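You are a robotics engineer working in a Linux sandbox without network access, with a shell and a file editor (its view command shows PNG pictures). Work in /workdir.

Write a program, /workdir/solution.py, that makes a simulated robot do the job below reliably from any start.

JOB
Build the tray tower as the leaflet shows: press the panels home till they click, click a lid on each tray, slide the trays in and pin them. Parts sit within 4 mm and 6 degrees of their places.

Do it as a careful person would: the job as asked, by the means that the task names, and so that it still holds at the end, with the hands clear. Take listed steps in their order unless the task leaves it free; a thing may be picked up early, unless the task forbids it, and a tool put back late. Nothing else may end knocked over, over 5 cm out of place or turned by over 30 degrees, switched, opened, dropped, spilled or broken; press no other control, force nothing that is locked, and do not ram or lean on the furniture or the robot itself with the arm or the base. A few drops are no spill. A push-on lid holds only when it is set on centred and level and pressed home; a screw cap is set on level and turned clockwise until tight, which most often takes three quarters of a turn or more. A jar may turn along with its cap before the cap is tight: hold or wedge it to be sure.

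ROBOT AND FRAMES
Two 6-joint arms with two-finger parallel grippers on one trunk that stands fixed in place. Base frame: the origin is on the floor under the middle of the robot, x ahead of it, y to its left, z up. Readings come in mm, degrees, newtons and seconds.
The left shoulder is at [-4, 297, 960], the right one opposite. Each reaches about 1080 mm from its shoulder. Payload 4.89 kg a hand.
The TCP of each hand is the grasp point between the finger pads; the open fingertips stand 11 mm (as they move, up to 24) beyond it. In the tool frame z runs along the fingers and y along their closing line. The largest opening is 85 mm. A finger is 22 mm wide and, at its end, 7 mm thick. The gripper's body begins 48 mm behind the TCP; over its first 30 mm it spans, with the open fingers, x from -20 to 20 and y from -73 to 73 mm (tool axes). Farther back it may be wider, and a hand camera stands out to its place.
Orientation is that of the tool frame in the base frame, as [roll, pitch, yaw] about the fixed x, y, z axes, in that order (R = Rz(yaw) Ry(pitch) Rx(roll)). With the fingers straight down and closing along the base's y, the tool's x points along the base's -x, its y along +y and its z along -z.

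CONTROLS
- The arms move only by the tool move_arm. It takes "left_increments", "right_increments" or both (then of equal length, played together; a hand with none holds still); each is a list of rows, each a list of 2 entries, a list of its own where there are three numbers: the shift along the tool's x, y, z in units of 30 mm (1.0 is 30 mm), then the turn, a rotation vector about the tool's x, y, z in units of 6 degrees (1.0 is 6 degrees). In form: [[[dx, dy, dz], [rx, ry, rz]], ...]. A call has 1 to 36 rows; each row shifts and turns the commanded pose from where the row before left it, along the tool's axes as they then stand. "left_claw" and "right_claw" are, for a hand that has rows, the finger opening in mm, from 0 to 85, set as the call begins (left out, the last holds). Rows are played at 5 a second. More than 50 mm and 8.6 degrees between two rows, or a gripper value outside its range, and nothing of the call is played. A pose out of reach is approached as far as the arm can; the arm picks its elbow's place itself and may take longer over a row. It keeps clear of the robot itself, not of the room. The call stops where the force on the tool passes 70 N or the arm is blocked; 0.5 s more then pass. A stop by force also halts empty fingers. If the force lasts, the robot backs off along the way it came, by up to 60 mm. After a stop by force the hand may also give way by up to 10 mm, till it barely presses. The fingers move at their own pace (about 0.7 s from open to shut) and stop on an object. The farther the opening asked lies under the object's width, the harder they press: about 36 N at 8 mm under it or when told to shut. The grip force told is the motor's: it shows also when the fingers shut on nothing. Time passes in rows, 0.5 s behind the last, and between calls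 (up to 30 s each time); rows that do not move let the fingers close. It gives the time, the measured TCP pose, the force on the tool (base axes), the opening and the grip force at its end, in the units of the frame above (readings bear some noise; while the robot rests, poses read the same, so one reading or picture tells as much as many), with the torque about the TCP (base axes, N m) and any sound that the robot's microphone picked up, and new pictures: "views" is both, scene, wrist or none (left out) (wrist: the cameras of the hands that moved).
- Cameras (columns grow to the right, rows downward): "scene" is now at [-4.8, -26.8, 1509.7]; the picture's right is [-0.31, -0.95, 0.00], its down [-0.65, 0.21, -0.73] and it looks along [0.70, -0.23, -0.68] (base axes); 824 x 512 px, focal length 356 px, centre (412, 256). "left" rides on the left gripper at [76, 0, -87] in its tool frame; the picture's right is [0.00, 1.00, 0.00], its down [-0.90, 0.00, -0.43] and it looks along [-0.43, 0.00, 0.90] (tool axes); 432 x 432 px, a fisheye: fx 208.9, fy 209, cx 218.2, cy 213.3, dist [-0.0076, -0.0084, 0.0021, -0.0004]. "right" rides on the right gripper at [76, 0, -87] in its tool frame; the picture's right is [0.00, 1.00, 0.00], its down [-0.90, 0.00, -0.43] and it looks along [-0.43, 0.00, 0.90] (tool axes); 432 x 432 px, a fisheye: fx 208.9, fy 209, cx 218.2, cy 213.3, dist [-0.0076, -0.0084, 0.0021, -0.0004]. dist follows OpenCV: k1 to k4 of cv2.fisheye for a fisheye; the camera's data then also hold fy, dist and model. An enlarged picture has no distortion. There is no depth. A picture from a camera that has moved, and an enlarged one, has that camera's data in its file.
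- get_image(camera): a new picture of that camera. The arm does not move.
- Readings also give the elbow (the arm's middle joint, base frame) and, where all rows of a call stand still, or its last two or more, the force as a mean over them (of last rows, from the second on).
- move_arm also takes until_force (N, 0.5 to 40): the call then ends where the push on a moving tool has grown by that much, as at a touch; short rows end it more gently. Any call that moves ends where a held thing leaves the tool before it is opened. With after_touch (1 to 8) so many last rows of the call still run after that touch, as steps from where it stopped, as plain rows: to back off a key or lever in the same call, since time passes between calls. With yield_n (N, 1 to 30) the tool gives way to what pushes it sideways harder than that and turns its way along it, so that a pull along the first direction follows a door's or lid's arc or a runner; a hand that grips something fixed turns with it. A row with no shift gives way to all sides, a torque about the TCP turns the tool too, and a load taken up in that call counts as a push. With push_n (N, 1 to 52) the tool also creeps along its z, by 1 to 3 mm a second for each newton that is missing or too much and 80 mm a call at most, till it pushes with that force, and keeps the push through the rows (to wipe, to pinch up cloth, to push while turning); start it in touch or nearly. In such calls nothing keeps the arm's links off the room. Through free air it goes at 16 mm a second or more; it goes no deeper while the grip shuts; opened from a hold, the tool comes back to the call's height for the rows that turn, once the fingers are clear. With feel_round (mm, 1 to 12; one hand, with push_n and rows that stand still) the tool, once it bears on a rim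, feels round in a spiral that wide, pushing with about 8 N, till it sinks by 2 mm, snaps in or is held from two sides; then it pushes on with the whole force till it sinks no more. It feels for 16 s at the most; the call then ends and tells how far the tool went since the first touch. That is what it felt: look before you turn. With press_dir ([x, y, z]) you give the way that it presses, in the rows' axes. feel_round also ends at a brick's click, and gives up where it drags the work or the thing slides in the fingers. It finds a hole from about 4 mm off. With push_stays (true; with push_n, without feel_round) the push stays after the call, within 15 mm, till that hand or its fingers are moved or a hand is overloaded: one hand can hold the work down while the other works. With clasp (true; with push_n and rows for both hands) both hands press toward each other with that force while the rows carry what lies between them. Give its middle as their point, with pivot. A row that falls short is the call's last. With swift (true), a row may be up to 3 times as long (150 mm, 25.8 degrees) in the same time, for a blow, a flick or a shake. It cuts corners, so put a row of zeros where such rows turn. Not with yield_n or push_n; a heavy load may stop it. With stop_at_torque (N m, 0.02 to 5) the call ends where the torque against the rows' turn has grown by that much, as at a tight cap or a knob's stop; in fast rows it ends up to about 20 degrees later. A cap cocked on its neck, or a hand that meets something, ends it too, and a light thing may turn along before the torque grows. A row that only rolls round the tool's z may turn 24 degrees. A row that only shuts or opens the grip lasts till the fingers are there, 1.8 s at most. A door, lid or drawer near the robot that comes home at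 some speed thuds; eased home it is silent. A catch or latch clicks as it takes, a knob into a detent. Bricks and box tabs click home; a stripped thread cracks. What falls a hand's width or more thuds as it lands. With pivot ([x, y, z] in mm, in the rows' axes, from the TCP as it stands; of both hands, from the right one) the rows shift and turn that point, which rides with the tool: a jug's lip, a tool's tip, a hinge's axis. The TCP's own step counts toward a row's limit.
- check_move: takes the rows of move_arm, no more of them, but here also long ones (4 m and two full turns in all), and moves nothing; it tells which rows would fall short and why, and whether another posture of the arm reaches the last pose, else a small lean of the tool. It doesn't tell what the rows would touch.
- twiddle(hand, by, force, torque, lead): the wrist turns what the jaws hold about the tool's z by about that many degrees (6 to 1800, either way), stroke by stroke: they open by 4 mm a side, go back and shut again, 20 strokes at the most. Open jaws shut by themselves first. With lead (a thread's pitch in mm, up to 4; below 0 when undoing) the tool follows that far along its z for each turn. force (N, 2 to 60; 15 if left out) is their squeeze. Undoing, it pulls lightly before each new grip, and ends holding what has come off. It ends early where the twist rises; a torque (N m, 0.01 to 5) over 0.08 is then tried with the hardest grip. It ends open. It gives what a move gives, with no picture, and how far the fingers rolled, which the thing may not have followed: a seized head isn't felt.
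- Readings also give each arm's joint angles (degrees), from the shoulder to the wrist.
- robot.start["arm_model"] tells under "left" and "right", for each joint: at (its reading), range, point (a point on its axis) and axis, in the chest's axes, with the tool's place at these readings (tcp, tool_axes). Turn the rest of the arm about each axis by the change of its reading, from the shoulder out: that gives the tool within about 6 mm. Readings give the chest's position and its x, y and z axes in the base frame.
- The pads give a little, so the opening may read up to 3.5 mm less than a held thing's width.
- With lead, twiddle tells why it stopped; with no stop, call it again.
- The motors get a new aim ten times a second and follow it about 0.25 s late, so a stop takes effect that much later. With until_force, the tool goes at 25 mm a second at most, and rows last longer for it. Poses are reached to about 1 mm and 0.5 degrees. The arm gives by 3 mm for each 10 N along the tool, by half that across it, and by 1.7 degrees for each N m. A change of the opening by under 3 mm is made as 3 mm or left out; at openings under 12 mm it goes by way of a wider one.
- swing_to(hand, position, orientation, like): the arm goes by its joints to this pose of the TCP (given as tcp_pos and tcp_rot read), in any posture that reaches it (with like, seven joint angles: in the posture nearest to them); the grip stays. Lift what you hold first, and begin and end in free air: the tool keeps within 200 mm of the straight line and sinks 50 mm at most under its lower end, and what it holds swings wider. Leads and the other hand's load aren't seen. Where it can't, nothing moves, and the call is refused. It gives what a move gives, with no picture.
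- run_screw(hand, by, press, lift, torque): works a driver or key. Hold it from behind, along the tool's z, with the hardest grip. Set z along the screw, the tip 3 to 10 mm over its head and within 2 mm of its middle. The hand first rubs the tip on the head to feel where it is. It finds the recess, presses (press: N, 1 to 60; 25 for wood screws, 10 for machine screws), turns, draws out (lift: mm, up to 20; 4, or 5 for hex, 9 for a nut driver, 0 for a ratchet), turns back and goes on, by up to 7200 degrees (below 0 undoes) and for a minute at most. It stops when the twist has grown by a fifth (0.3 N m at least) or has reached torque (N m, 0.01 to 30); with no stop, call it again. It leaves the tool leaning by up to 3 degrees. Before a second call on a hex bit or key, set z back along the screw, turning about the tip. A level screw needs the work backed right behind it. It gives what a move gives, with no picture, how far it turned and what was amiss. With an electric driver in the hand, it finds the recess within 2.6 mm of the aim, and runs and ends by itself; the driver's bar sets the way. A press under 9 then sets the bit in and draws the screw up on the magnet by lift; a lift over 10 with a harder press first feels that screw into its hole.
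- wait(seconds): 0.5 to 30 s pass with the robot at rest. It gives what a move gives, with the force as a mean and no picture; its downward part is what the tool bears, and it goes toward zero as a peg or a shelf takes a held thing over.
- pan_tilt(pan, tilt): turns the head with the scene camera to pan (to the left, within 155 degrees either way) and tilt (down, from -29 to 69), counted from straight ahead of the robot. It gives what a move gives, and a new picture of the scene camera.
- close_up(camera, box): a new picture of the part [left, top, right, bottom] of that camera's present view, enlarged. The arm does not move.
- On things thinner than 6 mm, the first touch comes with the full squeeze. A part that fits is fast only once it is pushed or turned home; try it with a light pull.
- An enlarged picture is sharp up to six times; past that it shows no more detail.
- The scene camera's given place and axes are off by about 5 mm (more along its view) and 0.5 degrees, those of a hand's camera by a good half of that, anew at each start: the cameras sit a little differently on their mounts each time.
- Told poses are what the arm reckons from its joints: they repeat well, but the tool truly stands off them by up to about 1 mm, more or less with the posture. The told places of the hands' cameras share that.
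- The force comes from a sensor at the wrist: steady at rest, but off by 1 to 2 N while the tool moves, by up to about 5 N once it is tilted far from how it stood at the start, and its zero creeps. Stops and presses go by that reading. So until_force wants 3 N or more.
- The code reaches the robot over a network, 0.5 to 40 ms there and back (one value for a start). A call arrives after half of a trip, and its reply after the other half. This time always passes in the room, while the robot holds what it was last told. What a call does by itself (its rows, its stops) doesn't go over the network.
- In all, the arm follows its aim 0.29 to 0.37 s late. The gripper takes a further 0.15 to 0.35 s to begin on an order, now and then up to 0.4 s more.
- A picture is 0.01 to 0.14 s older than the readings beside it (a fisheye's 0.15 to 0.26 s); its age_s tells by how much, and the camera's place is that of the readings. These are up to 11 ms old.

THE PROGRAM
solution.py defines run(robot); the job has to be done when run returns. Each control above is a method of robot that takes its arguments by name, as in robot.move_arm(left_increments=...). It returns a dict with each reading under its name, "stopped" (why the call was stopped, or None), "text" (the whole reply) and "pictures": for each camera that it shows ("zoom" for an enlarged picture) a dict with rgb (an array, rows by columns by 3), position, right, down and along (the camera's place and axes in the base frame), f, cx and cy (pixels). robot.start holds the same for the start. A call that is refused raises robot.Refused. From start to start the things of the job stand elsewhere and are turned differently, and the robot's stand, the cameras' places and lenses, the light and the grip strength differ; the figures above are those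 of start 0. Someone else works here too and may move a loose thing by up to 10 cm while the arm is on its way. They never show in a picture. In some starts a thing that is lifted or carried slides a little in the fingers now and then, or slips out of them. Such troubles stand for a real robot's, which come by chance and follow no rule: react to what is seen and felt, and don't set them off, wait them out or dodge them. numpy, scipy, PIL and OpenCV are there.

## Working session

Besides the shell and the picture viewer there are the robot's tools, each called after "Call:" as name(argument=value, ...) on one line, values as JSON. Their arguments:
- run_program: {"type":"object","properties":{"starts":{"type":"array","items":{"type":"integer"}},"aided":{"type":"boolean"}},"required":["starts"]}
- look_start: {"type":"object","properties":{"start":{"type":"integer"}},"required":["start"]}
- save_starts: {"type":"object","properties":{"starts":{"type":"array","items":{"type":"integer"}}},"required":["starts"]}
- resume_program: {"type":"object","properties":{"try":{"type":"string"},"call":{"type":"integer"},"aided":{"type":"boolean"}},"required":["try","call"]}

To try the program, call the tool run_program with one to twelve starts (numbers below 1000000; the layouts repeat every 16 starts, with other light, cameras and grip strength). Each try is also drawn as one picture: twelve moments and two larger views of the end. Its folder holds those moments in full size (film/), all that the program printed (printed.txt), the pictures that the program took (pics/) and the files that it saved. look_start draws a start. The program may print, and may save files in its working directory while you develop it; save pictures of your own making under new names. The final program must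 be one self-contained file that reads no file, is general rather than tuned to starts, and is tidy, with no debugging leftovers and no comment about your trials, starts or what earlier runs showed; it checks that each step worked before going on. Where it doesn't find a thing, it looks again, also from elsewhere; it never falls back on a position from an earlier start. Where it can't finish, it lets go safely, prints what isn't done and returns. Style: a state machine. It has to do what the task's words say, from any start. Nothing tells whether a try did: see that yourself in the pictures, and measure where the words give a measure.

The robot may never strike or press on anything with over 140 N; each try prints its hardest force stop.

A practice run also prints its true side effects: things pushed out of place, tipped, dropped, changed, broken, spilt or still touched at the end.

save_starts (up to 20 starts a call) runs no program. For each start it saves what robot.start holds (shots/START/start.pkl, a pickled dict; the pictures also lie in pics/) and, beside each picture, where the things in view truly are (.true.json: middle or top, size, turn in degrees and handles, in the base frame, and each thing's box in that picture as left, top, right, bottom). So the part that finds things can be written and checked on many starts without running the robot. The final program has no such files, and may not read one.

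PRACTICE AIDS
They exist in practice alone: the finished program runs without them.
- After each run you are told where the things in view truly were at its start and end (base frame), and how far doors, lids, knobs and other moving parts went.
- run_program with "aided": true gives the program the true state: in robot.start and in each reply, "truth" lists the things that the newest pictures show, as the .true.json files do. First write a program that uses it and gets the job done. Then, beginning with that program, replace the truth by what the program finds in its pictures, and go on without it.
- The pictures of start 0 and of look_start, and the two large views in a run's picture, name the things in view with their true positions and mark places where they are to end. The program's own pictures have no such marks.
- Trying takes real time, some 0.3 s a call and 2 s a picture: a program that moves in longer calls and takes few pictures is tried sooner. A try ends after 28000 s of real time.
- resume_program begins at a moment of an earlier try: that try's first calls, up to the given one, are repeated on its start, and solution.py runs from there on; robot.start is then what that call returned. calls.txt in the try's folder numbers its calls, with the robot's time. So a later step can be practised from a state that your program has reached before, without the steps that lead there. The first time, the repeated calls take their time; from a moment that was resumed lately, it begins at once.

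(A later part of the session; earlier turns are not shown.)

```bash
cd /workdir && cat src/h_eyes.py
```

```text
# ---------------------------------------------------------------- keeping track of things

SURE = 0.6           # the share of a part's edges that has to show where it is expected
EXACT = 1.5          # the doubt that a close look leaves at the most
HAND_DOUBT = 6.0
SCENE_DOUBT = 20.0
OVERVIEWS = [(yaw, pitch, distance) for distance in (340, 420) for pitch in (10, 25, 40, 55)
             for yaw in (0, 35, -35, 80, -80)]
SIDES = ((0, 15), (80, 28), (-80, 28), (0, 42), (40, 20), (-40, 20), (120, 15), (-120, 15))
FLIPS = (EYE, turn("x", 180), turn("y", 180), turn("z", 180))
TRAY_VIEWS = list(itertools.product((0, 40, -40, 90, -90), (0, 12, 25), (195, 250)))
FRONT_VIEWS = list(itertools.product((0, 25, -25, 60, -60), (18, 30, 42), (300, 350, 400)))


class Sight(Enum):
    THERE = auto()
    DOUBTFUL = auto()
    GONE = auto()
    HIDDEN = auto()


def verdict(fit, least=20):
    if fit.silhouette < least:
        return Sight.HIDDEN
    return Sight.THERE if fit.match > SURE else Sight.DOUBTFUL if fit.match > 0.42 else Sight.GONE


def above_table(shape, place):
    """The pose, raised if need be so that the shape does not reach into the table."""
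    return shift(z=max(0.0, TABLE_HEIGHT - apply(place, shape.points)[:, 2].min())) @ place


def nearest_home(holder, part, place):
    """The pose of a part in its holder that is turned the most like the place."""
    return min(holder_seats(holder, part.kind), key=lambda seat: difference(seat.place(), place)[1]).offset


class Eyes:
    """Finds the things with the three cameras and keeps their places up to date."""

    def __init__(self, link, room, parts, hands):
        self.link, self.room, self.parts, self.hands = link, room, parts, hands
        self.base = parts["base"]
        self.scene_lens = Picture(link.robot.start["pictures"]["scene"])
        self.looks = Counter()   # by hand and spot

    def scene_picture(self, data):
        boxes = [box.placed(hand.place, 8) for hand in self.hands for box in gripper_boxes(hand.gap)]
        balls = np.vstack([hand.arm.solve(hand.place)[2] + (0, 0, 0, 8) for hand in self.hands])
        return Picture(data, EYE, boxes, balls)

    def work_area(self):
        """Points that span the part of the table that the arms can reach."""
        return apply(self.room.table.place, list(itertools.product(
            np.linspace(0, 560, 8), np.linspace(0, TABLE_SIZE[1], 10), (0, 130))))

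    def find_table(self, data):
        self.scene_lens = picture = self.scene_picture(data)
        ahead = picture.frame[:3, 2]
        place, score = find_table([picture], np.degrees(np.arctan2(ahead[1], ahead[0])) + 15)
        fit = Fit(self.room.table.members(), place, picture, (16, 16, 4, 0.2, 0.2, 2))
        debug("table", score, fit.quality)
        if score < 0.6 or fit.quality < 0.35:
            raise Setback("the table is not in view")
        self.room.table.put(levelled(fit.place))
        self.room.table.doubt = SCENE_DOUBT

    def scan_scene(self):
        leaflet = apply(self.room.table.place, [(640, 250, 280), (640, 750, 280)])
        data = self.link.picture("scene", self.scene_lens, np.vstack([self.work_area(), leaflet]))
        for thing in self.room.missing():
            self.find(thing, self.scene_picture(data), SCENE_DOUBT)

    def find(self, thing, picture, doubt):
        """Looks all over the table for a thing that should stand on it."""
        if thing.kind in HOLDERS or (thing.kind in LOOSE and thing.losses > 1):
            return
        finder = Finder(picture, self.room.table.place, self.room.boxes(thing.family(), 2))
        place = finder.find(thing.members(), thing.last, swing=35 if thing.kind == "leaflet" else 180)
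        debug("find", thing.name, None if place is None else (place[:2, 3], heading(place)))
        if place is not None:
            thing.put(place)
            thing.doubt, thing.fallen = doubt, False

    def fit(self, thing, place, picture, play):
        """Fits a thing near the place; the bare base and the top also the other way round."""
        blockers = self.room.boxes(thing.family(), 1)
        fit = Fit(thing.members(), place, picture, play, blockers, shift(*thing.middle) if thing.fallen else None)
        if thing.kind in NEARLY_SYMMETRIC and not thing.children and not thing.fallen:
            turned = Fit(thing.members(), fit.place @ NEARLY_SYMMETRIC[thing.kind], picture, play, blockers)
            if turned.count > 100 and turned.agreement > fit.agreement + 0.08:
                return turned
        return fit

    def locate(self, thing, picture, reach=10.0, refine=True, least=20):
        """Measures a thing near where it should stand. Keeps a result that is clearly new or, to refine, exact."""
        reach += thing.doubt
        place = thing.place if thing.fallen else levelled(thing.place)
        fit = self.fit(thing, place, picture, (reach, reach, 1.5, 0.1, 0.1, 2 + reach / 3))
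        if thing.fallen:
            near = self.fit(thing, place, picture, (2.5, 2.5, 2.5, 1, 1, 1))
            fit = near if near.match > fit.match - 0.05 else fit
        debug("locate", thing.name, to_twist(inv(thing.place) @ fit.place)[[0, 1, 2, 5]], fit.quality, fit.agreement, fit.silhouette, fit.spread[[0, 1, 5]], fit=fit)
        doubt = 3 * fit.spread[:2].max()
        distance, angle = difference(thing.place, fit.place)
        moved = distance > doubt + thing.doubt + (2.5 if refine else 7) or angle > 90
        if verdict(fit) is Sight.THERE and (moved or (refine and doubt < max(thing.doubt, EXACT))):
            thing.put(above_table(thing.shape, fit.place) if thing.fallen else fit.place)
            thing.doubt = doubt if doubt > EXACT else 0.0
        return verdict(fit, least)

    def check_holder(self, holder, picture, wanted=None):
        """Notes which parts have left the rack or the block, or have fallen back in. The wanted one has to show."""
        bare = Fit([(holder.shape, EYE)], holder.place, picture, (10, 10, 1.5, 0.1, 0.1, 5),
                   self.room.boxes([holder], 1))
        strays = [part for part in self.room.missing() if HOLDERS.get(part.kind) == holder.kind]
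        for part in holder.children + strays if verdict(bare) is Sight.THERE else ():
            home = nearest_home(holder, part, part.place if part.known else part.last)
            upright, leaning = (Fit([(SHAPES[part.kind], EYE)], bare.place @ home, picture, play,
                                    self.room.boxes([part], 1))
                                for play in ((1, 1, 1, 0.2, 0.2, 1), (1.5, 1.5, 1, 1.5, 4, 1)))
            fit = leaning if leaning.match > upright.match + 0.15 else upright
            debug("holder" if part.known else "rehome", part.name, upright.match, leaning.match, fit.silhouette, to_twist(inv(bare.place @ home) @ fit.place), fit=fit)
            needed, least = (SURE, 20) if part is wanted else (0.3, 60)
            if not part.known:
                if fit.match > 0.8 and fit.silhouette > 50:
                    part.put(home, holder)
                    part.fallen, part.doubt = False, 0.0
            elif fit.match < needed and fit.silhouette >= least:
                part.go_missing()
            elif part is wanted:
                part.put(home if fit is upright else inv(bare.place) @ fit.place, holder)

    def see_load(self, hand, picture, droop=8):
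        """Measures how the held thing sits in the fingers. It counts as having slid only where that shows clearly.

        droop is the angle by which it may have swung down under its own weight.
        """
        load, pads = hand.load, hand.place @ shift(*hand.pinch)
        down = -pads[2, :3] * (1, 0, 1)
        blockers = self.room.boxes(load.family(), 1)
        searches = [(0.92, (0, 5))] if load.fallen else [(0.92, (0, 5, 10, -5, -10)), (0.75, (15, 20, 25))]
        stiffness = 0.003 if load.fallen else 0.02
        tilts = np.copysign(1, np.cross(apply(inv(pads), load.middle), down)[1]) * np.arange(-8, droop + 1, 4)

        def attempt(drop, tilt, play):
            start = pads @ shift(*(drop * down)) @ turn("y", tilt) @ inv(pads) @ load.place
            return Fit(load.members(), start, picture, play, blockers, hand.place)

        def clearness(fit):
            return 0.6 * fit.telling + 0.4 * fit.agreement

        def mark(fit):
            twist = to_twist(inv(pads) @ fit.place @ inv(load.place) @ pads)
            drop = twist[:3] @ down
            way = max(drop, -1.5 * drop) + 2.5 * np.linalg.norm(twist[:3] - drop * down)
            return (clearness(fit) - 0.012 * way - stiffness * abs(twist[4]) - 0.02 * (fit is not firm)
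                    - 0.3 * (fit.count < firm.count / 3))

        fit = firm = attempt(0, 0, (1.5, 0.7, 1.5, 0.4, 1, 0.4))
        for enough, drops in searches:
            if clearness(fit) < enough:
                fit = max([fit] + [attempt(drop, tilt, (2, 0.7, 3, 0.4, 2.5, 0.4)) for drop in drops for tilt in tilts],
                          key=mark)
        debug("load", load.name, "firm" if fit is firm else "slid", to_twist(inv(hand.place) @ fit.place @ inv(load.offset)), clearness(firm), clearness(fit), fit.agreement, fit.count, fit=fit, held=(hand.place, load.offset))
        if fit.count < 20:
            return Sight.HIDDEN
        if fit.agreement < 0.45:
            return Sight.DOUBTFUL
        load.put(inv(hand.place) @ fit.place, hand)
        return Sight.THERE

    def see_tray(self, tray, picture):
        """Measures how far a tray has gone into the tower."""
        fit = Fit(tray.members(), tray.place, picture, (1, 14, 0.5, 0.1, 0.3, 1), self.room.boxes(tray.family(), 0.5))
        debug("tray", tray.name, to_twist(inv(tray.place) @ fit.place), fit.quality, fit.agreement, fit.count, fit.spread[:3], fit=fit)
        if fit.count > 20 and fit.agreement > 0.5:
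            tray.put(tray.offset @ shift(y=to_twist(inv(tray.place) @ fit.place)[1]), tray.parent)

    def tower_picture(self, hand):
        """A picture of the tower from above its front, where nothing in the hand hides it."""
        if not hand.face(apply(self.base.place, (0, -50, 30)), FRONT_VIEWS, heading(self.base.place) + 90):
            raise Setback(f"the {hand.name} camera gets no view of the tower's front")
        return hand.picture(apply(self.base.place, self.base.wire()))

    def tray_picture(self, hand, tray, bearing):
        """A picture of a tray from where the lid in the hand does not hide it, or None."""
        if hand.face(tray.middle, TRAY_VIEWS, bearing, CAMERA_TILT):
            return hand.picture(apply(tray.place, tray.wire()))
        return None

    def tower_gives_way(self, hand):
        """Whether the tower shows farther back than it stood, as when a tray pushes it along."""
        base = self.base
        picture, blockers = hand.picture(apply(base.place, base.wire())), self.room.boxes(base.family(), 1)
        stays, gone = (Fit(base.members(), base.place @ shift(y=back), picture, (1.5, play, 0.5, 0.1, 0.1, 1.5),
                           blockers) for back, play in ((0, 2.5), (25, 4)))
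        debug("midway", "base", to_twist(inv(base.place) @ stays.place), stays.match, stays.count, to_twist(inv(base.place) @ gone.place)[1], gone.match, gone.count, fit=stays)
        return gone.match > stays.match + 0.12 and gone.count > 50

    def look_over(self, hand, point):
        """Checks all that the hand's camera shows round a point, from a new side each time; finds what is missing."""
        spot = hand.name, round(point[0] / 120), round(point[1] / 120)
        first = 3 * self.looks[spot] % len(OVERVIEWS)
        self.looks[spot] += 1
        if not hand.face(np.r_[point[:2], TABLE_HEIGHT], OVERVIEWS[first:] + OVERVIEWS[:first]):
            return
        picture = hand.picture()
        if hand.calibrated:
            self.check_holders(picture)
            strays = any(thing.kind in HOLDERS for thing in self.room.missing())   # they may lie on anything
            for thing in self.room.standing() + [self.room.table]:
                if thing.kind in ("leaflet", "table"):
                    if thing.doubt:
                        self.locate(thing, picture, 0)
                elif picture.scale(thing.place[:3, 3]) > 0.38:
                    if self.locate(thing, picture, refine=not thing.fallen, least=45) is Sight.GONE and not strays:
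                        thing.go_missing()
        for thing in self.room.missing():
            self.find(thing, picture, HAND_DOUBT)

    def check_holders(self, picture):
        for holder in (self.parts["rack"], self.parts["block"]):
            if holder.known and picture.scale(holder.place[:3, 3]) > 0.38:
                self.check_holder(holder, picture)

    def circle(self, hand, point, distances):
        """Takes the hand's camera round a point, and yields at each view that it gets to."""
        for yaw, pitch in SIDES:
            if hand.face(point, [(yaw, pitch + more, distance) for distance in distances for more in (0, 12, -12)]):
                yield

    def fit_anyhow(self, thing, places, pictures, play):
        """The best fit of a fallen thing near the places, any way round but if in doubt as it was; or None."""
        blockers, body = self.room.boxes(thing.family()), thing.shape.boxes[0].frame
        starts = [place @ body @ flip @ inv(body) for place in places for flip in FLIPS]
        fits = [Fit(thing.members(), start, pictures[0], [play] * 6, blockers, start @ body, pictures[1:])
                for start in starts if thing.kind not in PANELS or slant(start) < 150]
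        gaps = Boxes(blockers).clearance(np.array([apply(fit.place, [thing.shape.middle]) for fit in fits]))
        debug("anyhow", thing.name, sorted([(round(fit.agreement, 2), fit.count, i) for i, fit in enumerate(fits)], key=lambda t: -t[1] * (t[0] - .5))[:5])
        return max((fit for fit, gap in zip(fits, gaps) if gap > 0 and fit.count > 60), default=None,
                   key=lambda fit: fit.count * (fit.agreement - 0.5 - 0.0003 * difference(thing.last, fit.place)[1]))

    def likely_places(self, thing, pictures):
        """Where a fallen thing may be: where its colours show, under where it was, in its holder or in the tower."""
        leaflet = self.parts["leaflet"]
        swarm = (PinSwarm if thing.kind == "pin" else Swarm)(
            thing.members(), pictures, self.room.table.place, self.room.boxes([leaflet], 3),
            leaflet.boxes(10) if leaflet.known else [])
        drops = np.arange(0, thing.last[2, 3] - TABLE_HEIGHT + 12, 14)
        places = swarm.poses(4) + [shift(z=-drop) @ thing.last for drop in drops]
        for host, seats in ((self.parts.get(HOLDERS.get(thing.kind)), IN_HOLDER), (self.base, IN_TOWER)):
            if thing.kind in seats and host.known:
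                places.append(host.place @ seats[thing.kind])
        return places

    def hunt(self, hand, point):
        """Looks round a point for parts that have gone missing and may lie anyhow, even on each other."""
        views = self.circle(hand, np.r_[point[:2], TABLE_HEIGHT], (330, 400))
        pictures = [hand.picture() for _ in itertools.islice(views, 3)]
        for picture in pictures:
            self.check_holders(picture)
        strays = [thing for thing in self.room.missing() if thing.kind in LOOSE and thing.last is not None]
        for thing in strays + strays[:-1] if len(pictures) > 1 else ():
            if not thing.known:
                thing.fallen = True
                fit = self.fit_anyhow(thing, self.likely_places(thing, pictures), pictures, 7)
                debug("hunt", thing.name, fit and (fit.agreement, fit.count, apply(fit.place, thing.shape.middle), slant(fit.place)), fit=fit)
                if fit and fit.agreement > 0.55:
                    thing.put(fit.place)
                    self.examine(hand, thing)

    def examine(self, hand, thing):
        """Measures a fallen thing in close views from several sides; it is missing again if they do not bear it out."""
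        thing.doubt = HAND_DOUBT
        pictures = [hand.picture(apply(thing.place, thing.wire()))
                    for _ in itertools.islice(self.circle(hand, thing.middle, (230, 300, 380, 460)), 3)]
        fit = self.fit_anyhow(thing, [thing.place], pictures, 5) if pictures else None
        debug("examine", thing.name, len(pictures), fit and (fit.agreement, fit.count, apply(fit.place, thing.shape.middle), slant(fit.place)), fit=fit, held=fit and (fit.place, EYE))
        if fit is None or fit.agreement < 0.65:
            thing.put(None)
            return
        place, thing.doubt = above_table(thing.shape, fit.place), 0.0
        if thing.kind == "pin":   # it is round: its x is taken to point up
            place = place @ turn("z", np.degrees(np.arctan2(place[2, 1], place[2, 0])))
        thing.put(place)
        if slant(place) < 6:
            self.note_landing(thing)

    def note_landing(self, thing):
        """Notes whether a thing that has landed upright stands on the table, in its holder or in the tower."""
        place, holder = thing.place, self.parts.get(HOLDERS.get(thing.kind))
        if not holder and abs(place[2, 3] - TABLE_HEIGHT) < 2.5 and slant(place) < 4:
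            thing.put(levelled(place))
            thing.fallen = False
        elif holder and holder.known and difference(holder.place @ IN_HOLDER[thing.kind], place)[0] < 5:
            thing.put(nearest_home(holder, thing, place), holder)
            thing.fallen = False
        elif thing.kind in TRAYS + ("pin",) and self.base.known:
            x, y, z = apply(inv(self.base.place @ IN_TOWER[thing.kind]), place[:3, 3])
            if max(abs(x), abs(z), y) < 5 and y > (-5 if thing.kind == "pin" else TRAY_ENTRY + 30):
                thing.put(IN_TOWER[thing.kind] @ shift(y=y), self.base)
                thing.fallen, thing.fitted = False, thing.kind == "pin"

    def calibrate(self, hand):
        """Works out how the hand's camera sits on its mount, from views of the base from all sides."""
        base, sights = self.base, []
        middle = apply(base.place, (0, 0, BASE_HEIGHT))
        for _ in self.circle(hand, middle, (250, 320, 400)):
            picture = hand.picture(apply(base.place, base.wire()))
            sight, play = unit(middle - picture.eye), (base.doubt + 8, base.doubt + 8, 5, 1, 1, 5)
            fit = max((self.fit(base, shift(*(depth * sight)) @ base.place, picture, play) for depth in (0, 7, -7)),
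                      key=lambda fit: fit.match)
            debug("cal", fit.quality, fit.agreement, fit.count, fit=fit)
            if verdict(fit) is Sight.THERE and fit.match > 0.8:
                if difference(base.place, fit.place)[1] > 90:
                    sights = []
                sights.append((picture.told, inv(picture.told) @ fit.place @ shift(z=BASE_HEIGHT)))
                base.put(levelled(fit.place))
                base.doubt = HAND_DOUBT
            if len(sights) == 5:
                break
        if len(sights) < 3:
            if hand.other.calibrated:
                hand.usable = False
            else:
                base.go_missing()
            raise Setback(f"the {hand.name} camera has too few views of the base")

        def misfit(values):
            seen = base.place @ flat(*values[6:]) @ shift(z=BASE_HEIGHT)
            misses = [to_twist(inv(seen) @ camera @ from_twist(values[:6]) @ sight) / (0.3, 0.3, 0.3, 0.15, 0.15, 0.1)
                      for camera, sight in sights]
            return np.r_[np.ravel(misses), values[:6] / (3, 3, 3, 0.3, 0.3, 0.3), values[8]]

        solution = least_squares(misfit, np.zeros(10))
        debug("calibrated", hand.name, solution.x, np.abs(solution.fun).max())
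        if np.abs(solution.fun).max() > 6:
            raise Setback(f"the {hand.name} camera's views of the base do not agree")
        hand.correction, hand.calibrated = from_twist(solution.x[:6]), True
        base.put(base.place @ flat(*solution.x[6:]))
        base.doubt = 0.0
```

```bash
cd /workdir && cat src/f_motion.py
```

```text
# ---------------------------------------------------------------- what is where, and moving among it

class Setback(Exception):
    """A step did not go as planned."""


class NoWay(Setback):
    """A hand has no clear way to a pose; it has not moved."""


class Thing:
    """A part. It stands by itself, or rides on its parent: another part or a hand."""

    def __init__(self, name, kind=None):
        self.name, self.kind = name, kind or name
        self.parent, self.offset, self.children = None, None, []
        self.doubt = 0.0     # how far its place may be off
        self.last = None     # where it was before it went missing
        self.losses = 0      # how often it has gone missing since it was last picked up
        self.fallen = False  # it lies or leans anyhow, or was picked up so
        self.fitted = False  # it has been checked in its final seat

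    @property
    def shape(self):
        stands = self.parent is None and self.known and slant(self.place) < 20
        return (FALLEN_SHAPES if self.fallen and not stands else SHAPES)[self.kind]

    @property
    def place(self):
        return self.offset if self.parent is None else self.parent.place @ self.offset

    @property
    def root(self):
        return self.parent.root if isinstance(self.parent, Thing) else self

    @property
    def known(self):
        return self.root.offset is not None

    def put(self, offset, parent=None):
        if isinstance(self.parent, Thing):
            self.parent.children.remove(self)
        self.parent, self.offset = parent, None if offset is None else squared(offset)
        if isinstance(parent, Thing):
            parent.children.append(self)

    @property
    def middle(self):
        return apply(self.place, self.shape.middle)

    def go_missing(self):
        self.last, self.losses = self.place, self.losses + 1
        self.put(None)

    @contextmanager
    def imagined(self, offset, parent=None):
        before = self.offset, self.parent
        self.put(offset, parent)
        try:
            yield
        finally:
            self.put(*before)

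    def family(self):
        return [self] + [thing for child in self.children for thing in child.family()]

    def members(self):
        """The shapes of this part and of all that rides on it, with their poses in its frame."""
        return [(self.shape, EYE)] + [(shape, child.offset @ offset)
                                      for child in self.children for shape, offset in child.members()]

    def wire(self):
        return np.vstack([apply(offset, shape.wire) for shape, offset in self.members()])

    def boxes(self, grow=0.0):
        return placed_boxes(self.shape, self.place.tobytes(), grow)


@lru_cache(maxsize=500)
def placed_boxes(shape, place, grow):
    return [box.placed(np.frombuffer(place).reshape(4, 4), grow) for box in shape.boxes]


class Room:
    """The table with the wall at its right edge, and the things on it."""

    def __init__(self, things):
        self.table = Thing("table")
        self.things = things
        self.bumps = []   # tool poses at which a travelling hand met something

    def standing(self):
        """The things that stand on the table by themselves."""
        return [thing for thing in self.things if thing.parent is None and thing.known]

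    def missing(self):
        return [thing for thing in self.things if thing.parent is None and not thing.known]

    def fallen(self):
        """The things that lie or lean anyhow, the uppermost first."""
        return sorted((thing for thing in self.standing() if thing.fallen), key=lambda thing: -thing.middle[2])

    def boxes(self, without=(), grow=0.0):
        return [box for thing in self.things if thing.known and thing not in without for box in thing.boxes(grow)]

    def keep_out(self):
        """The next table and the back of this one; all of it, as long as something tall has not been found."""
        depth, width = TABLE_SIZE
        zones = [Box((0, depth), (width + 15, 2 * width), (-20, 150)),
                 Box((depth - 40, depth), (0, 2 * width), (0, 900))]
        missing = {thing.kind for thing in self.missing()}
        if missing & {"rack", "block", "base"} or (missing & set(HOLDERS) and not self.fallen()):
            zones.append(Box((0, depth), (0, width), (-20, 185)))
        if "leaflet" in missing:
            zones.append(Box((430, depth), (150, width), (0, 280)))
        return [zone.placed(self.table.place) for zone in zones]

    def margins(self, hand, tools, gap, load=None, ignore=(), beside=(), zones=True):
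        """For each tool pose, the room to spare before the arm, the hand or its load meets a limit.

        load is a thing with its pose in the tool frame. Things in ignore count for nothing; those in beside
        are worked on: the load may touch them, the pads may graze them, and the rest of the hand may come close.
        """
        tools = np.asarray(tools)
        joints, spare, balls = hand.arm.solve(tools)
        low, high = hand.arm.limits.T
        centres, radii = balls[..., :3], balls[0, :, 3]
        to_table = inv(self.table.place)
        on_table = apply(to_table, centres)
        margins = [3 * np.minimum(joints - low - 4, high - joints - 4).min(axis=1), spare - 7,
                   3 * (62 - np.abs(joints[:, 4] - 90)),
                   (on_table[..., 1] - radii - 7 - self.table.doubt).min(axis=1),
                   (on_table[..., 2] - radii - 12).min(axis=1),
                   (np.hypot(centres[..., 0], centres[..., 1]) - radii - 130).min(axis=1)]
        if np.min(margins) < -25:
            return np.min(margins, axis=0)

        points, slack = gripper_points(round(gap))
        touching = slack < 2
        pads = np.flatnonzero(touching)
        if load:
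            wire = apply(load[1], load[0].wire())
            points, slack = np.vstack([points, wire]), np.r_[slack, np.full(len(wire), 1.5)]
            touching = np.r_[touching, np.ones(len(wire), bool)]
            ignore = list(ignore) + load[0].family()
        points = points @ tools[:, :3, :3].transpose(0, 2, 1) + tools[:, None, :3, 3]
        on_table = apply(to_table, points)
        wall = on_table[..., 1] - self.table.doubt
        margins += [np.where(touching, 4 * wall, wall - 8).min(axis=1),
                    np.where(touching, 10 * on_table[..., 2] + 35, 4 * (on_table[..., 2] - slack)).min(axis=1)]

        other = hand.other.resting_balls()
        margins += [[ball_gap(some, other, radii) - 30 for some in centres],
                    [min(ball_gap(some[::7], other) - 30, ball_gap(some[::7], own[:24]) - 12)
                     for some, own in zip(points, balls)]]

        things = [thing for thing in self.things if thing.known and thing not in ignore]
        worked_on = Boxes(box for thing in things if thing in beside for box in thing.boxes())
        rest = Boxes([box for thing in things if thing not in beside for box in thing.boxes(thing.root.doubt)]
                     + (self.keep_out() if zones else []))
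        margins += [rest.clearance(centres, radii + 12), worked_on.clearance(centres, radii + 12),
                    rest.clearance(points, slack), 4 * worked_on.clearance(points[:, ~touching], slack[~touching], 8),
                    15 * worked_on.clearance(points[:, pads], 0, 1) + 15]
        return np.min(margins, axis=0)

    def margin(self, *args, **options):
        return self.margins(*args, **options).min()

    def route(self, hand, start, goal, gap, load):
        """Tool poses from start to goal, clear of everything; None if there is no way."""
        ends = [self.margin(hand, [end], gap, load) for end in (start, goal)]
        if ends[1] < -3:
            return None

        def attempt(stops):
            path = [start]
            for stop in stops:
                leg = glide(hand.arm, path[-1], stop)
                if leg is None:
                    return None
                path += leg
            places = np.array(path)[:, :3, 3]
            if any(np.linalg.norm(place - bump[:3, 3]) < min(40, np.linalg.norm(place - places[0]))
                   for bump in self.bumps for place in places):
                return None
            needed = np.minimum(12, np.min([end - 1.5 + 0.1 * np.linalg.norm(places - tool[:3, 3], axis=1)
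                                            for end, tool in zip(ends, (start, goal))], axis=0))
            for some in (slice(2, None, 5), slice(None)):
                if len(path[some]) and np.any(self.margins(hand, path[some], gap, load) < needed[some]):
                    return None
            return path

        def raised(tool, height, back=0.0):
            toward = unit((hand.foot - tool[:3, 3]) * (1, 1, 0))
            return shift(*(back * toward + (0, 0, max(height - tool[2, 3], 0)))) @ tool

        def ways():
            yield [goal]
            top = max(start[2, 3], goal[2, 3])
            for back, rise in itertools.product((0, 50), (0, 25, 50, 80, 120, 170, 230)):
                yield [raised(start, top + rise, back), raised(goal, top + rise, back), goal]
            chance = np.random.default_rng(0)
            for _ in range(150):
                height = top + chance.uniform(0, 220)
                middle = (start[:3, 3] + goal[:3, 3]) / 2 + chance.uniform(-160, 160, 3)
                via = shift(middle[0], middle[1], height) @ pointing(chance.uniform(-180, 180), chance.uniform(-15, 15))
                yield [raised(start, chance.uniform(start[2, 3], height), chance.choice((0, 40))), via,
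                       raised(goal, chance.uniform(goal[2, 3], height), chance.choice((0, 40))), goal]

        return next(filter(None, map(attempt, ways())), None)


def ball_gap(points, balls, radii=0.0):
    """The least distance between balls round the points and other balls (x, y, z, radius)."""
    return ((cdist(points, balls[:, :3]) - balls[:, 3]).min(axis=1) - radii).min()


@lru_cache(maxsize=None)
def gripper_points(gap):
    """Points on the gripper, and the distance that each is to keep from things."""
    wires = [box.wire(8 if i < 2 else 16) for i, box in enumerate(gripper_boxes(gap))]
    return np.vstack(wires), np.hstack([np.full(len(wire), 1.5 if i < 2 else 4.0) for i, wire in enumerate(wires)])


def line(start, goal, step):
    """Evenly spaced poses on the straight way, without the start."""
    spin = Rotation.from_matrix(start[:3, :3].T @ goal[:3, :3]).as_rotvec(degrees=True)
    way = goal[:3, 3] - start[:3, 3]
    count = int(max(1, np.ceil(max(np.linalg.norm(way) / step, np.linalg.norm(spin) / min(step, 7)))))
    return [shift(*(way * share)) @ start @ from_twist(np.r_[0, 0, 0, spin * share])
            for share in np.arange(1, count + 1) / count]


def glide(arm, start, goal):
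    """Poses on the straight way that ease in and out, rolling the way round that the wrist allows."""
    axis = np.cross(start[:3, 2], goal[:3, 2])
    swing = unit(axis) * np.degrees(np.arctan2(np.linalg.norm(axis), start[:3, 2] @ goal[:3, 2]))
    roll = heading(inv(from_twist(np.r_[0, 0, 0, swing]) @ start) @ goal)
    way = goal[:3, 3] - start[:3, 3]
    if max(np.linalg.norm(way), abs(roll), np.linalg.norm(swing)) < 0.01:
        return []
    for total in (roll, roll - np.copysign(360, roll)):
        count = 1 + int(1.4 * max(np.linalg.norm(way) / 44, np.hypot(total, np.linalg.norm(swing)) / 8)) + 1
        time = np.arange(1, count + 1) / count
        path = [pose(from_twist(np.r_[0, 0, 0, swing * share])[:3, :3] @ start[:3, :3], start[:3, 3] + way * share)
                @ turn("z", total * share) for share in time - 0.45 * np.sin(2 * np.pi * time) / (2 * np.pi)]
        if np.abs(np.diff(arm.solve(np.array([start] + path))[0][:, 5])).max() < 90:
            return path
    return None


class Hand:
    """One arm with its gripper and camera."""

    def __init__(self, name, link, room):
        self.name, self.link, self.room = name, link, room
        start = link.robot.start
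        self.arm = Arm(start["arm_model"][name], np.array(start["chest position"]))
        self.foot = self.arm.foot * self.arm.mirror
        self.lens = Picture(start["pictures"][name])
        self.correction = EYE
        self.calibrated = False
        self.usable = True
        self.aim = self.place
        self.rest, self.rest_balls = None, None
        self.other = None
        self.load = None
        self.pinch = None   # the point, in the tool frame, about which the load can swing

    @property
    def place(self):
        reading = self.link.reading
        return pose(Rotation.from_euler("xyz", reading[self.name + "_tcp_rot"], degrees=True).as_matrix(),
                    reading[self.name + "_tcp_pos"])

    @property
    def gap(self):
        return float(np.clip(self.link.reading[self.name + "_finger_gap"], 0, OPEN))

    @property
    def force(self):
        return np.array(self.link.reading[self.name + "_ft_force"])

    def carrying(self):
        return self.load and (self.load, self.load.offset)

    def balls(self, tool):
        body = [np.r_[apply(tool, centre), radius] for centre, radius in
                (((0, 0, -10), 62), ((0, 0, -70), 78), ((80, 0, -100), 30))]
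        return np.vstack([self.arm.solve(tool)[2], body])

    def resting_balls(self):
        """The room that this arm takes up while the other one works."""
        return self.balls(self.place) if self.rest is None else self.rest_balls

    def rests_at(self, tool):
        self.rest, self.rest_balls = tool, self.balls(tool)

    def play(self, path, gap=None, still=1, free=True, **options):
        """Runs through the poses. Returns why the robot stopped, or None. free: the tool touches nothing."""
        path = list(path)
        path += [path[-1] if path else self.aim] * still
        if gap is not None:
            options[self.name + "_claw"] = float(np.clip(gap, 0, OPEN))
        stopped = None
        while path and not stopped:
            rows = []
            for tool in path[:36]:
                twist = to_twist(inv(self.aim) @ tool)
                rows.append([(twist[:3] / 30).tolist(), (twist[3:] / 6).tolist()])
                self.aim = tool
            path = path[36:]
            stopped = self.link.call("move_arm", **{self.name + "_increments": rows}, **options)["stopped"]
        distance, angle = difference(self.aim, self.place)
        if stopped or "push_n" in options or (free and (distance > 3 or angle > 1.2)):
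            self.aim = self.place
        elif free:
            self.aim = self.aim @ from_twist(0.25 * to_twist(inv(self.aim) @ self.place))
        return stopped

    def slide_by(self, way, step=5.0, **options):
        """Shifts the tool in a straight line, maybe in touch with something."""
        return self.play(line(self.aim, shift(*way) @ self.aim, step), free=False, **options)

    def settle(self, goal, point):
        """Creeps up on the goal until the point, given in the tool frame, is where it belongs."""
        self.play(line(self.aim, goal, 5))
        for _ in range(4):
            miss = apply(goal, point) - apply(self.place, point)
            if np.linalg.norm(miss * (1, 1, 0.5)) < 0.3:
                return
            self.play([shift(*(0.8 * miss)) @ self.aim], free=False)

    def travel(self, goal, gap=None):
        """Goes to the goal round everything that is known."""
        if gap is not None and gap < self.gap - 10:
            self.play([], gap)
        for _ in range(2):
            path = self.room.route(self, self.aim, goal, max(gap or 0, self.gap), self.carrying())
            if path is None:
                raise NoWay(f"the {self.name} hand finds no clear way")
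            stopped = self.play(path[1:], gap)
            if stopped:
                if "left the tool" not in stopped:
                    self.room.bumps.append(self.place)
                raise Setback(f"the {self.name} hand was stopped on its way: {stopped}")
            distance, angle = difference(goal, self.place)
            if distance < 3 and angle < 1.5:
                return
        raise Setback(f"the {self.name} hand does not get to its goal")

    def rise(self, height):
        """Goes straight up until the hand and its load are this high over the table, if the arm reaches."""
        lowest = self.aim[2, 3] - 25
        if self.load:
            lowest = min(lowest, apply(self.load.place, self.load.wire())[:, 2].min())
        if lowest < TABLE_HEIGHT + height:
            path = line(self.aim, shift(z=TABLE_HEIGHT + height - lowest) @ self.aim, 15)
            margins = np.array([self.room.margin(self, [tool], self.gap, ignore=self.room.things, zones=False)
                                for tool in path])
            self.play(itertools.compress(path, np.cumprod(margins > min(0, margins[0] - 2))))

    def face(self, point, views, bearing=None, above=15.0):
        """Goes to the first of the views of the point that it can reach: (yaw, pitch, distance) of the camera.

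        The yaw counts from the bearing, or else from the line between the shoulder and the point. The point comes
        to lie the given angle above the picture's middle, away from the fingers.
        """
        if bearing is None:
            bearing = np.degrees(np.arctan2(point[1] - self.foot[1], point[0] - self.foot[0]))
        for yaw, pitch, distance in views:
            tool = pointing(bearing + yaw, pitch + above - CAMERA_TILT)
            sight = tool @ CAMERA @ turn("x", above)
            tool = shift(*(point - distance * sight[:3, 2] - sight[:3, 3])) @ tool
            if self.room.margin(self, [tool], self.gap, self.carrying()) > 10:
                with suppress(NoWay):
                    self.travel(tool)
                    return True
        return False

    def picture(self, points=None):
        """The whole picture of this hand's camera, or an enlarged one of the points."""
        self.lens.frame = self.place @ CAMERA @ self.correction
        boxes = [box.placed(self.place, 1.5) for box in gripper_boxes(self.gap)[:-1]]
        return Picture(self.link.picture(self.name, self.lens, points), self.correction, boxes,
                       self.other.resting_balls())


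class Link:
    """The calls to the robot, with its latest readings and the clicks that it has heard."""

    def __init__(self, robot):
        self.robot = robot
        self.reading = dict(robot.start)
        self.clicks = 0

    def call(self, control, **arguments):
        try:
            reply = getattr(self.robot, control)(**arguments)
        except self.robot.Refused as refusal:
            raise Setback(f"{control} was refused: {refusal}") from refusal
        self.reading.update(reply)
        self.clicks += sum(text.count("snap") + text.count("click")
                           for text in reply["text"].splitlines() if text.startswith("heard"))
        return reply

    def picture(self, camera, view, points):
        if points is None:
            return self.call("get_image", camera=camera)["pictures"][camera]
        pixels = view.project(points)
        size = np.array(view.rgb.shape[1::-1])
        reach = size if view.bend is None else 0.85 * view.focal
        low = np.maximum(np.maximum(pixels.min(axis=0) - 5, view.middle - reach), 0)
        high = np.minimum(np.minimum(pixels.max(axis=0) + 5, view.middle + reach), size - 1)
        if np.any(high - low < 12):
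            raise Setback(f"the {camera} camera does not face what it is to look at")
        return self.call("close_up", camera=camera, box=np.r_[low, high].astype(int).tolist())["pictures"]["zoom"]
```

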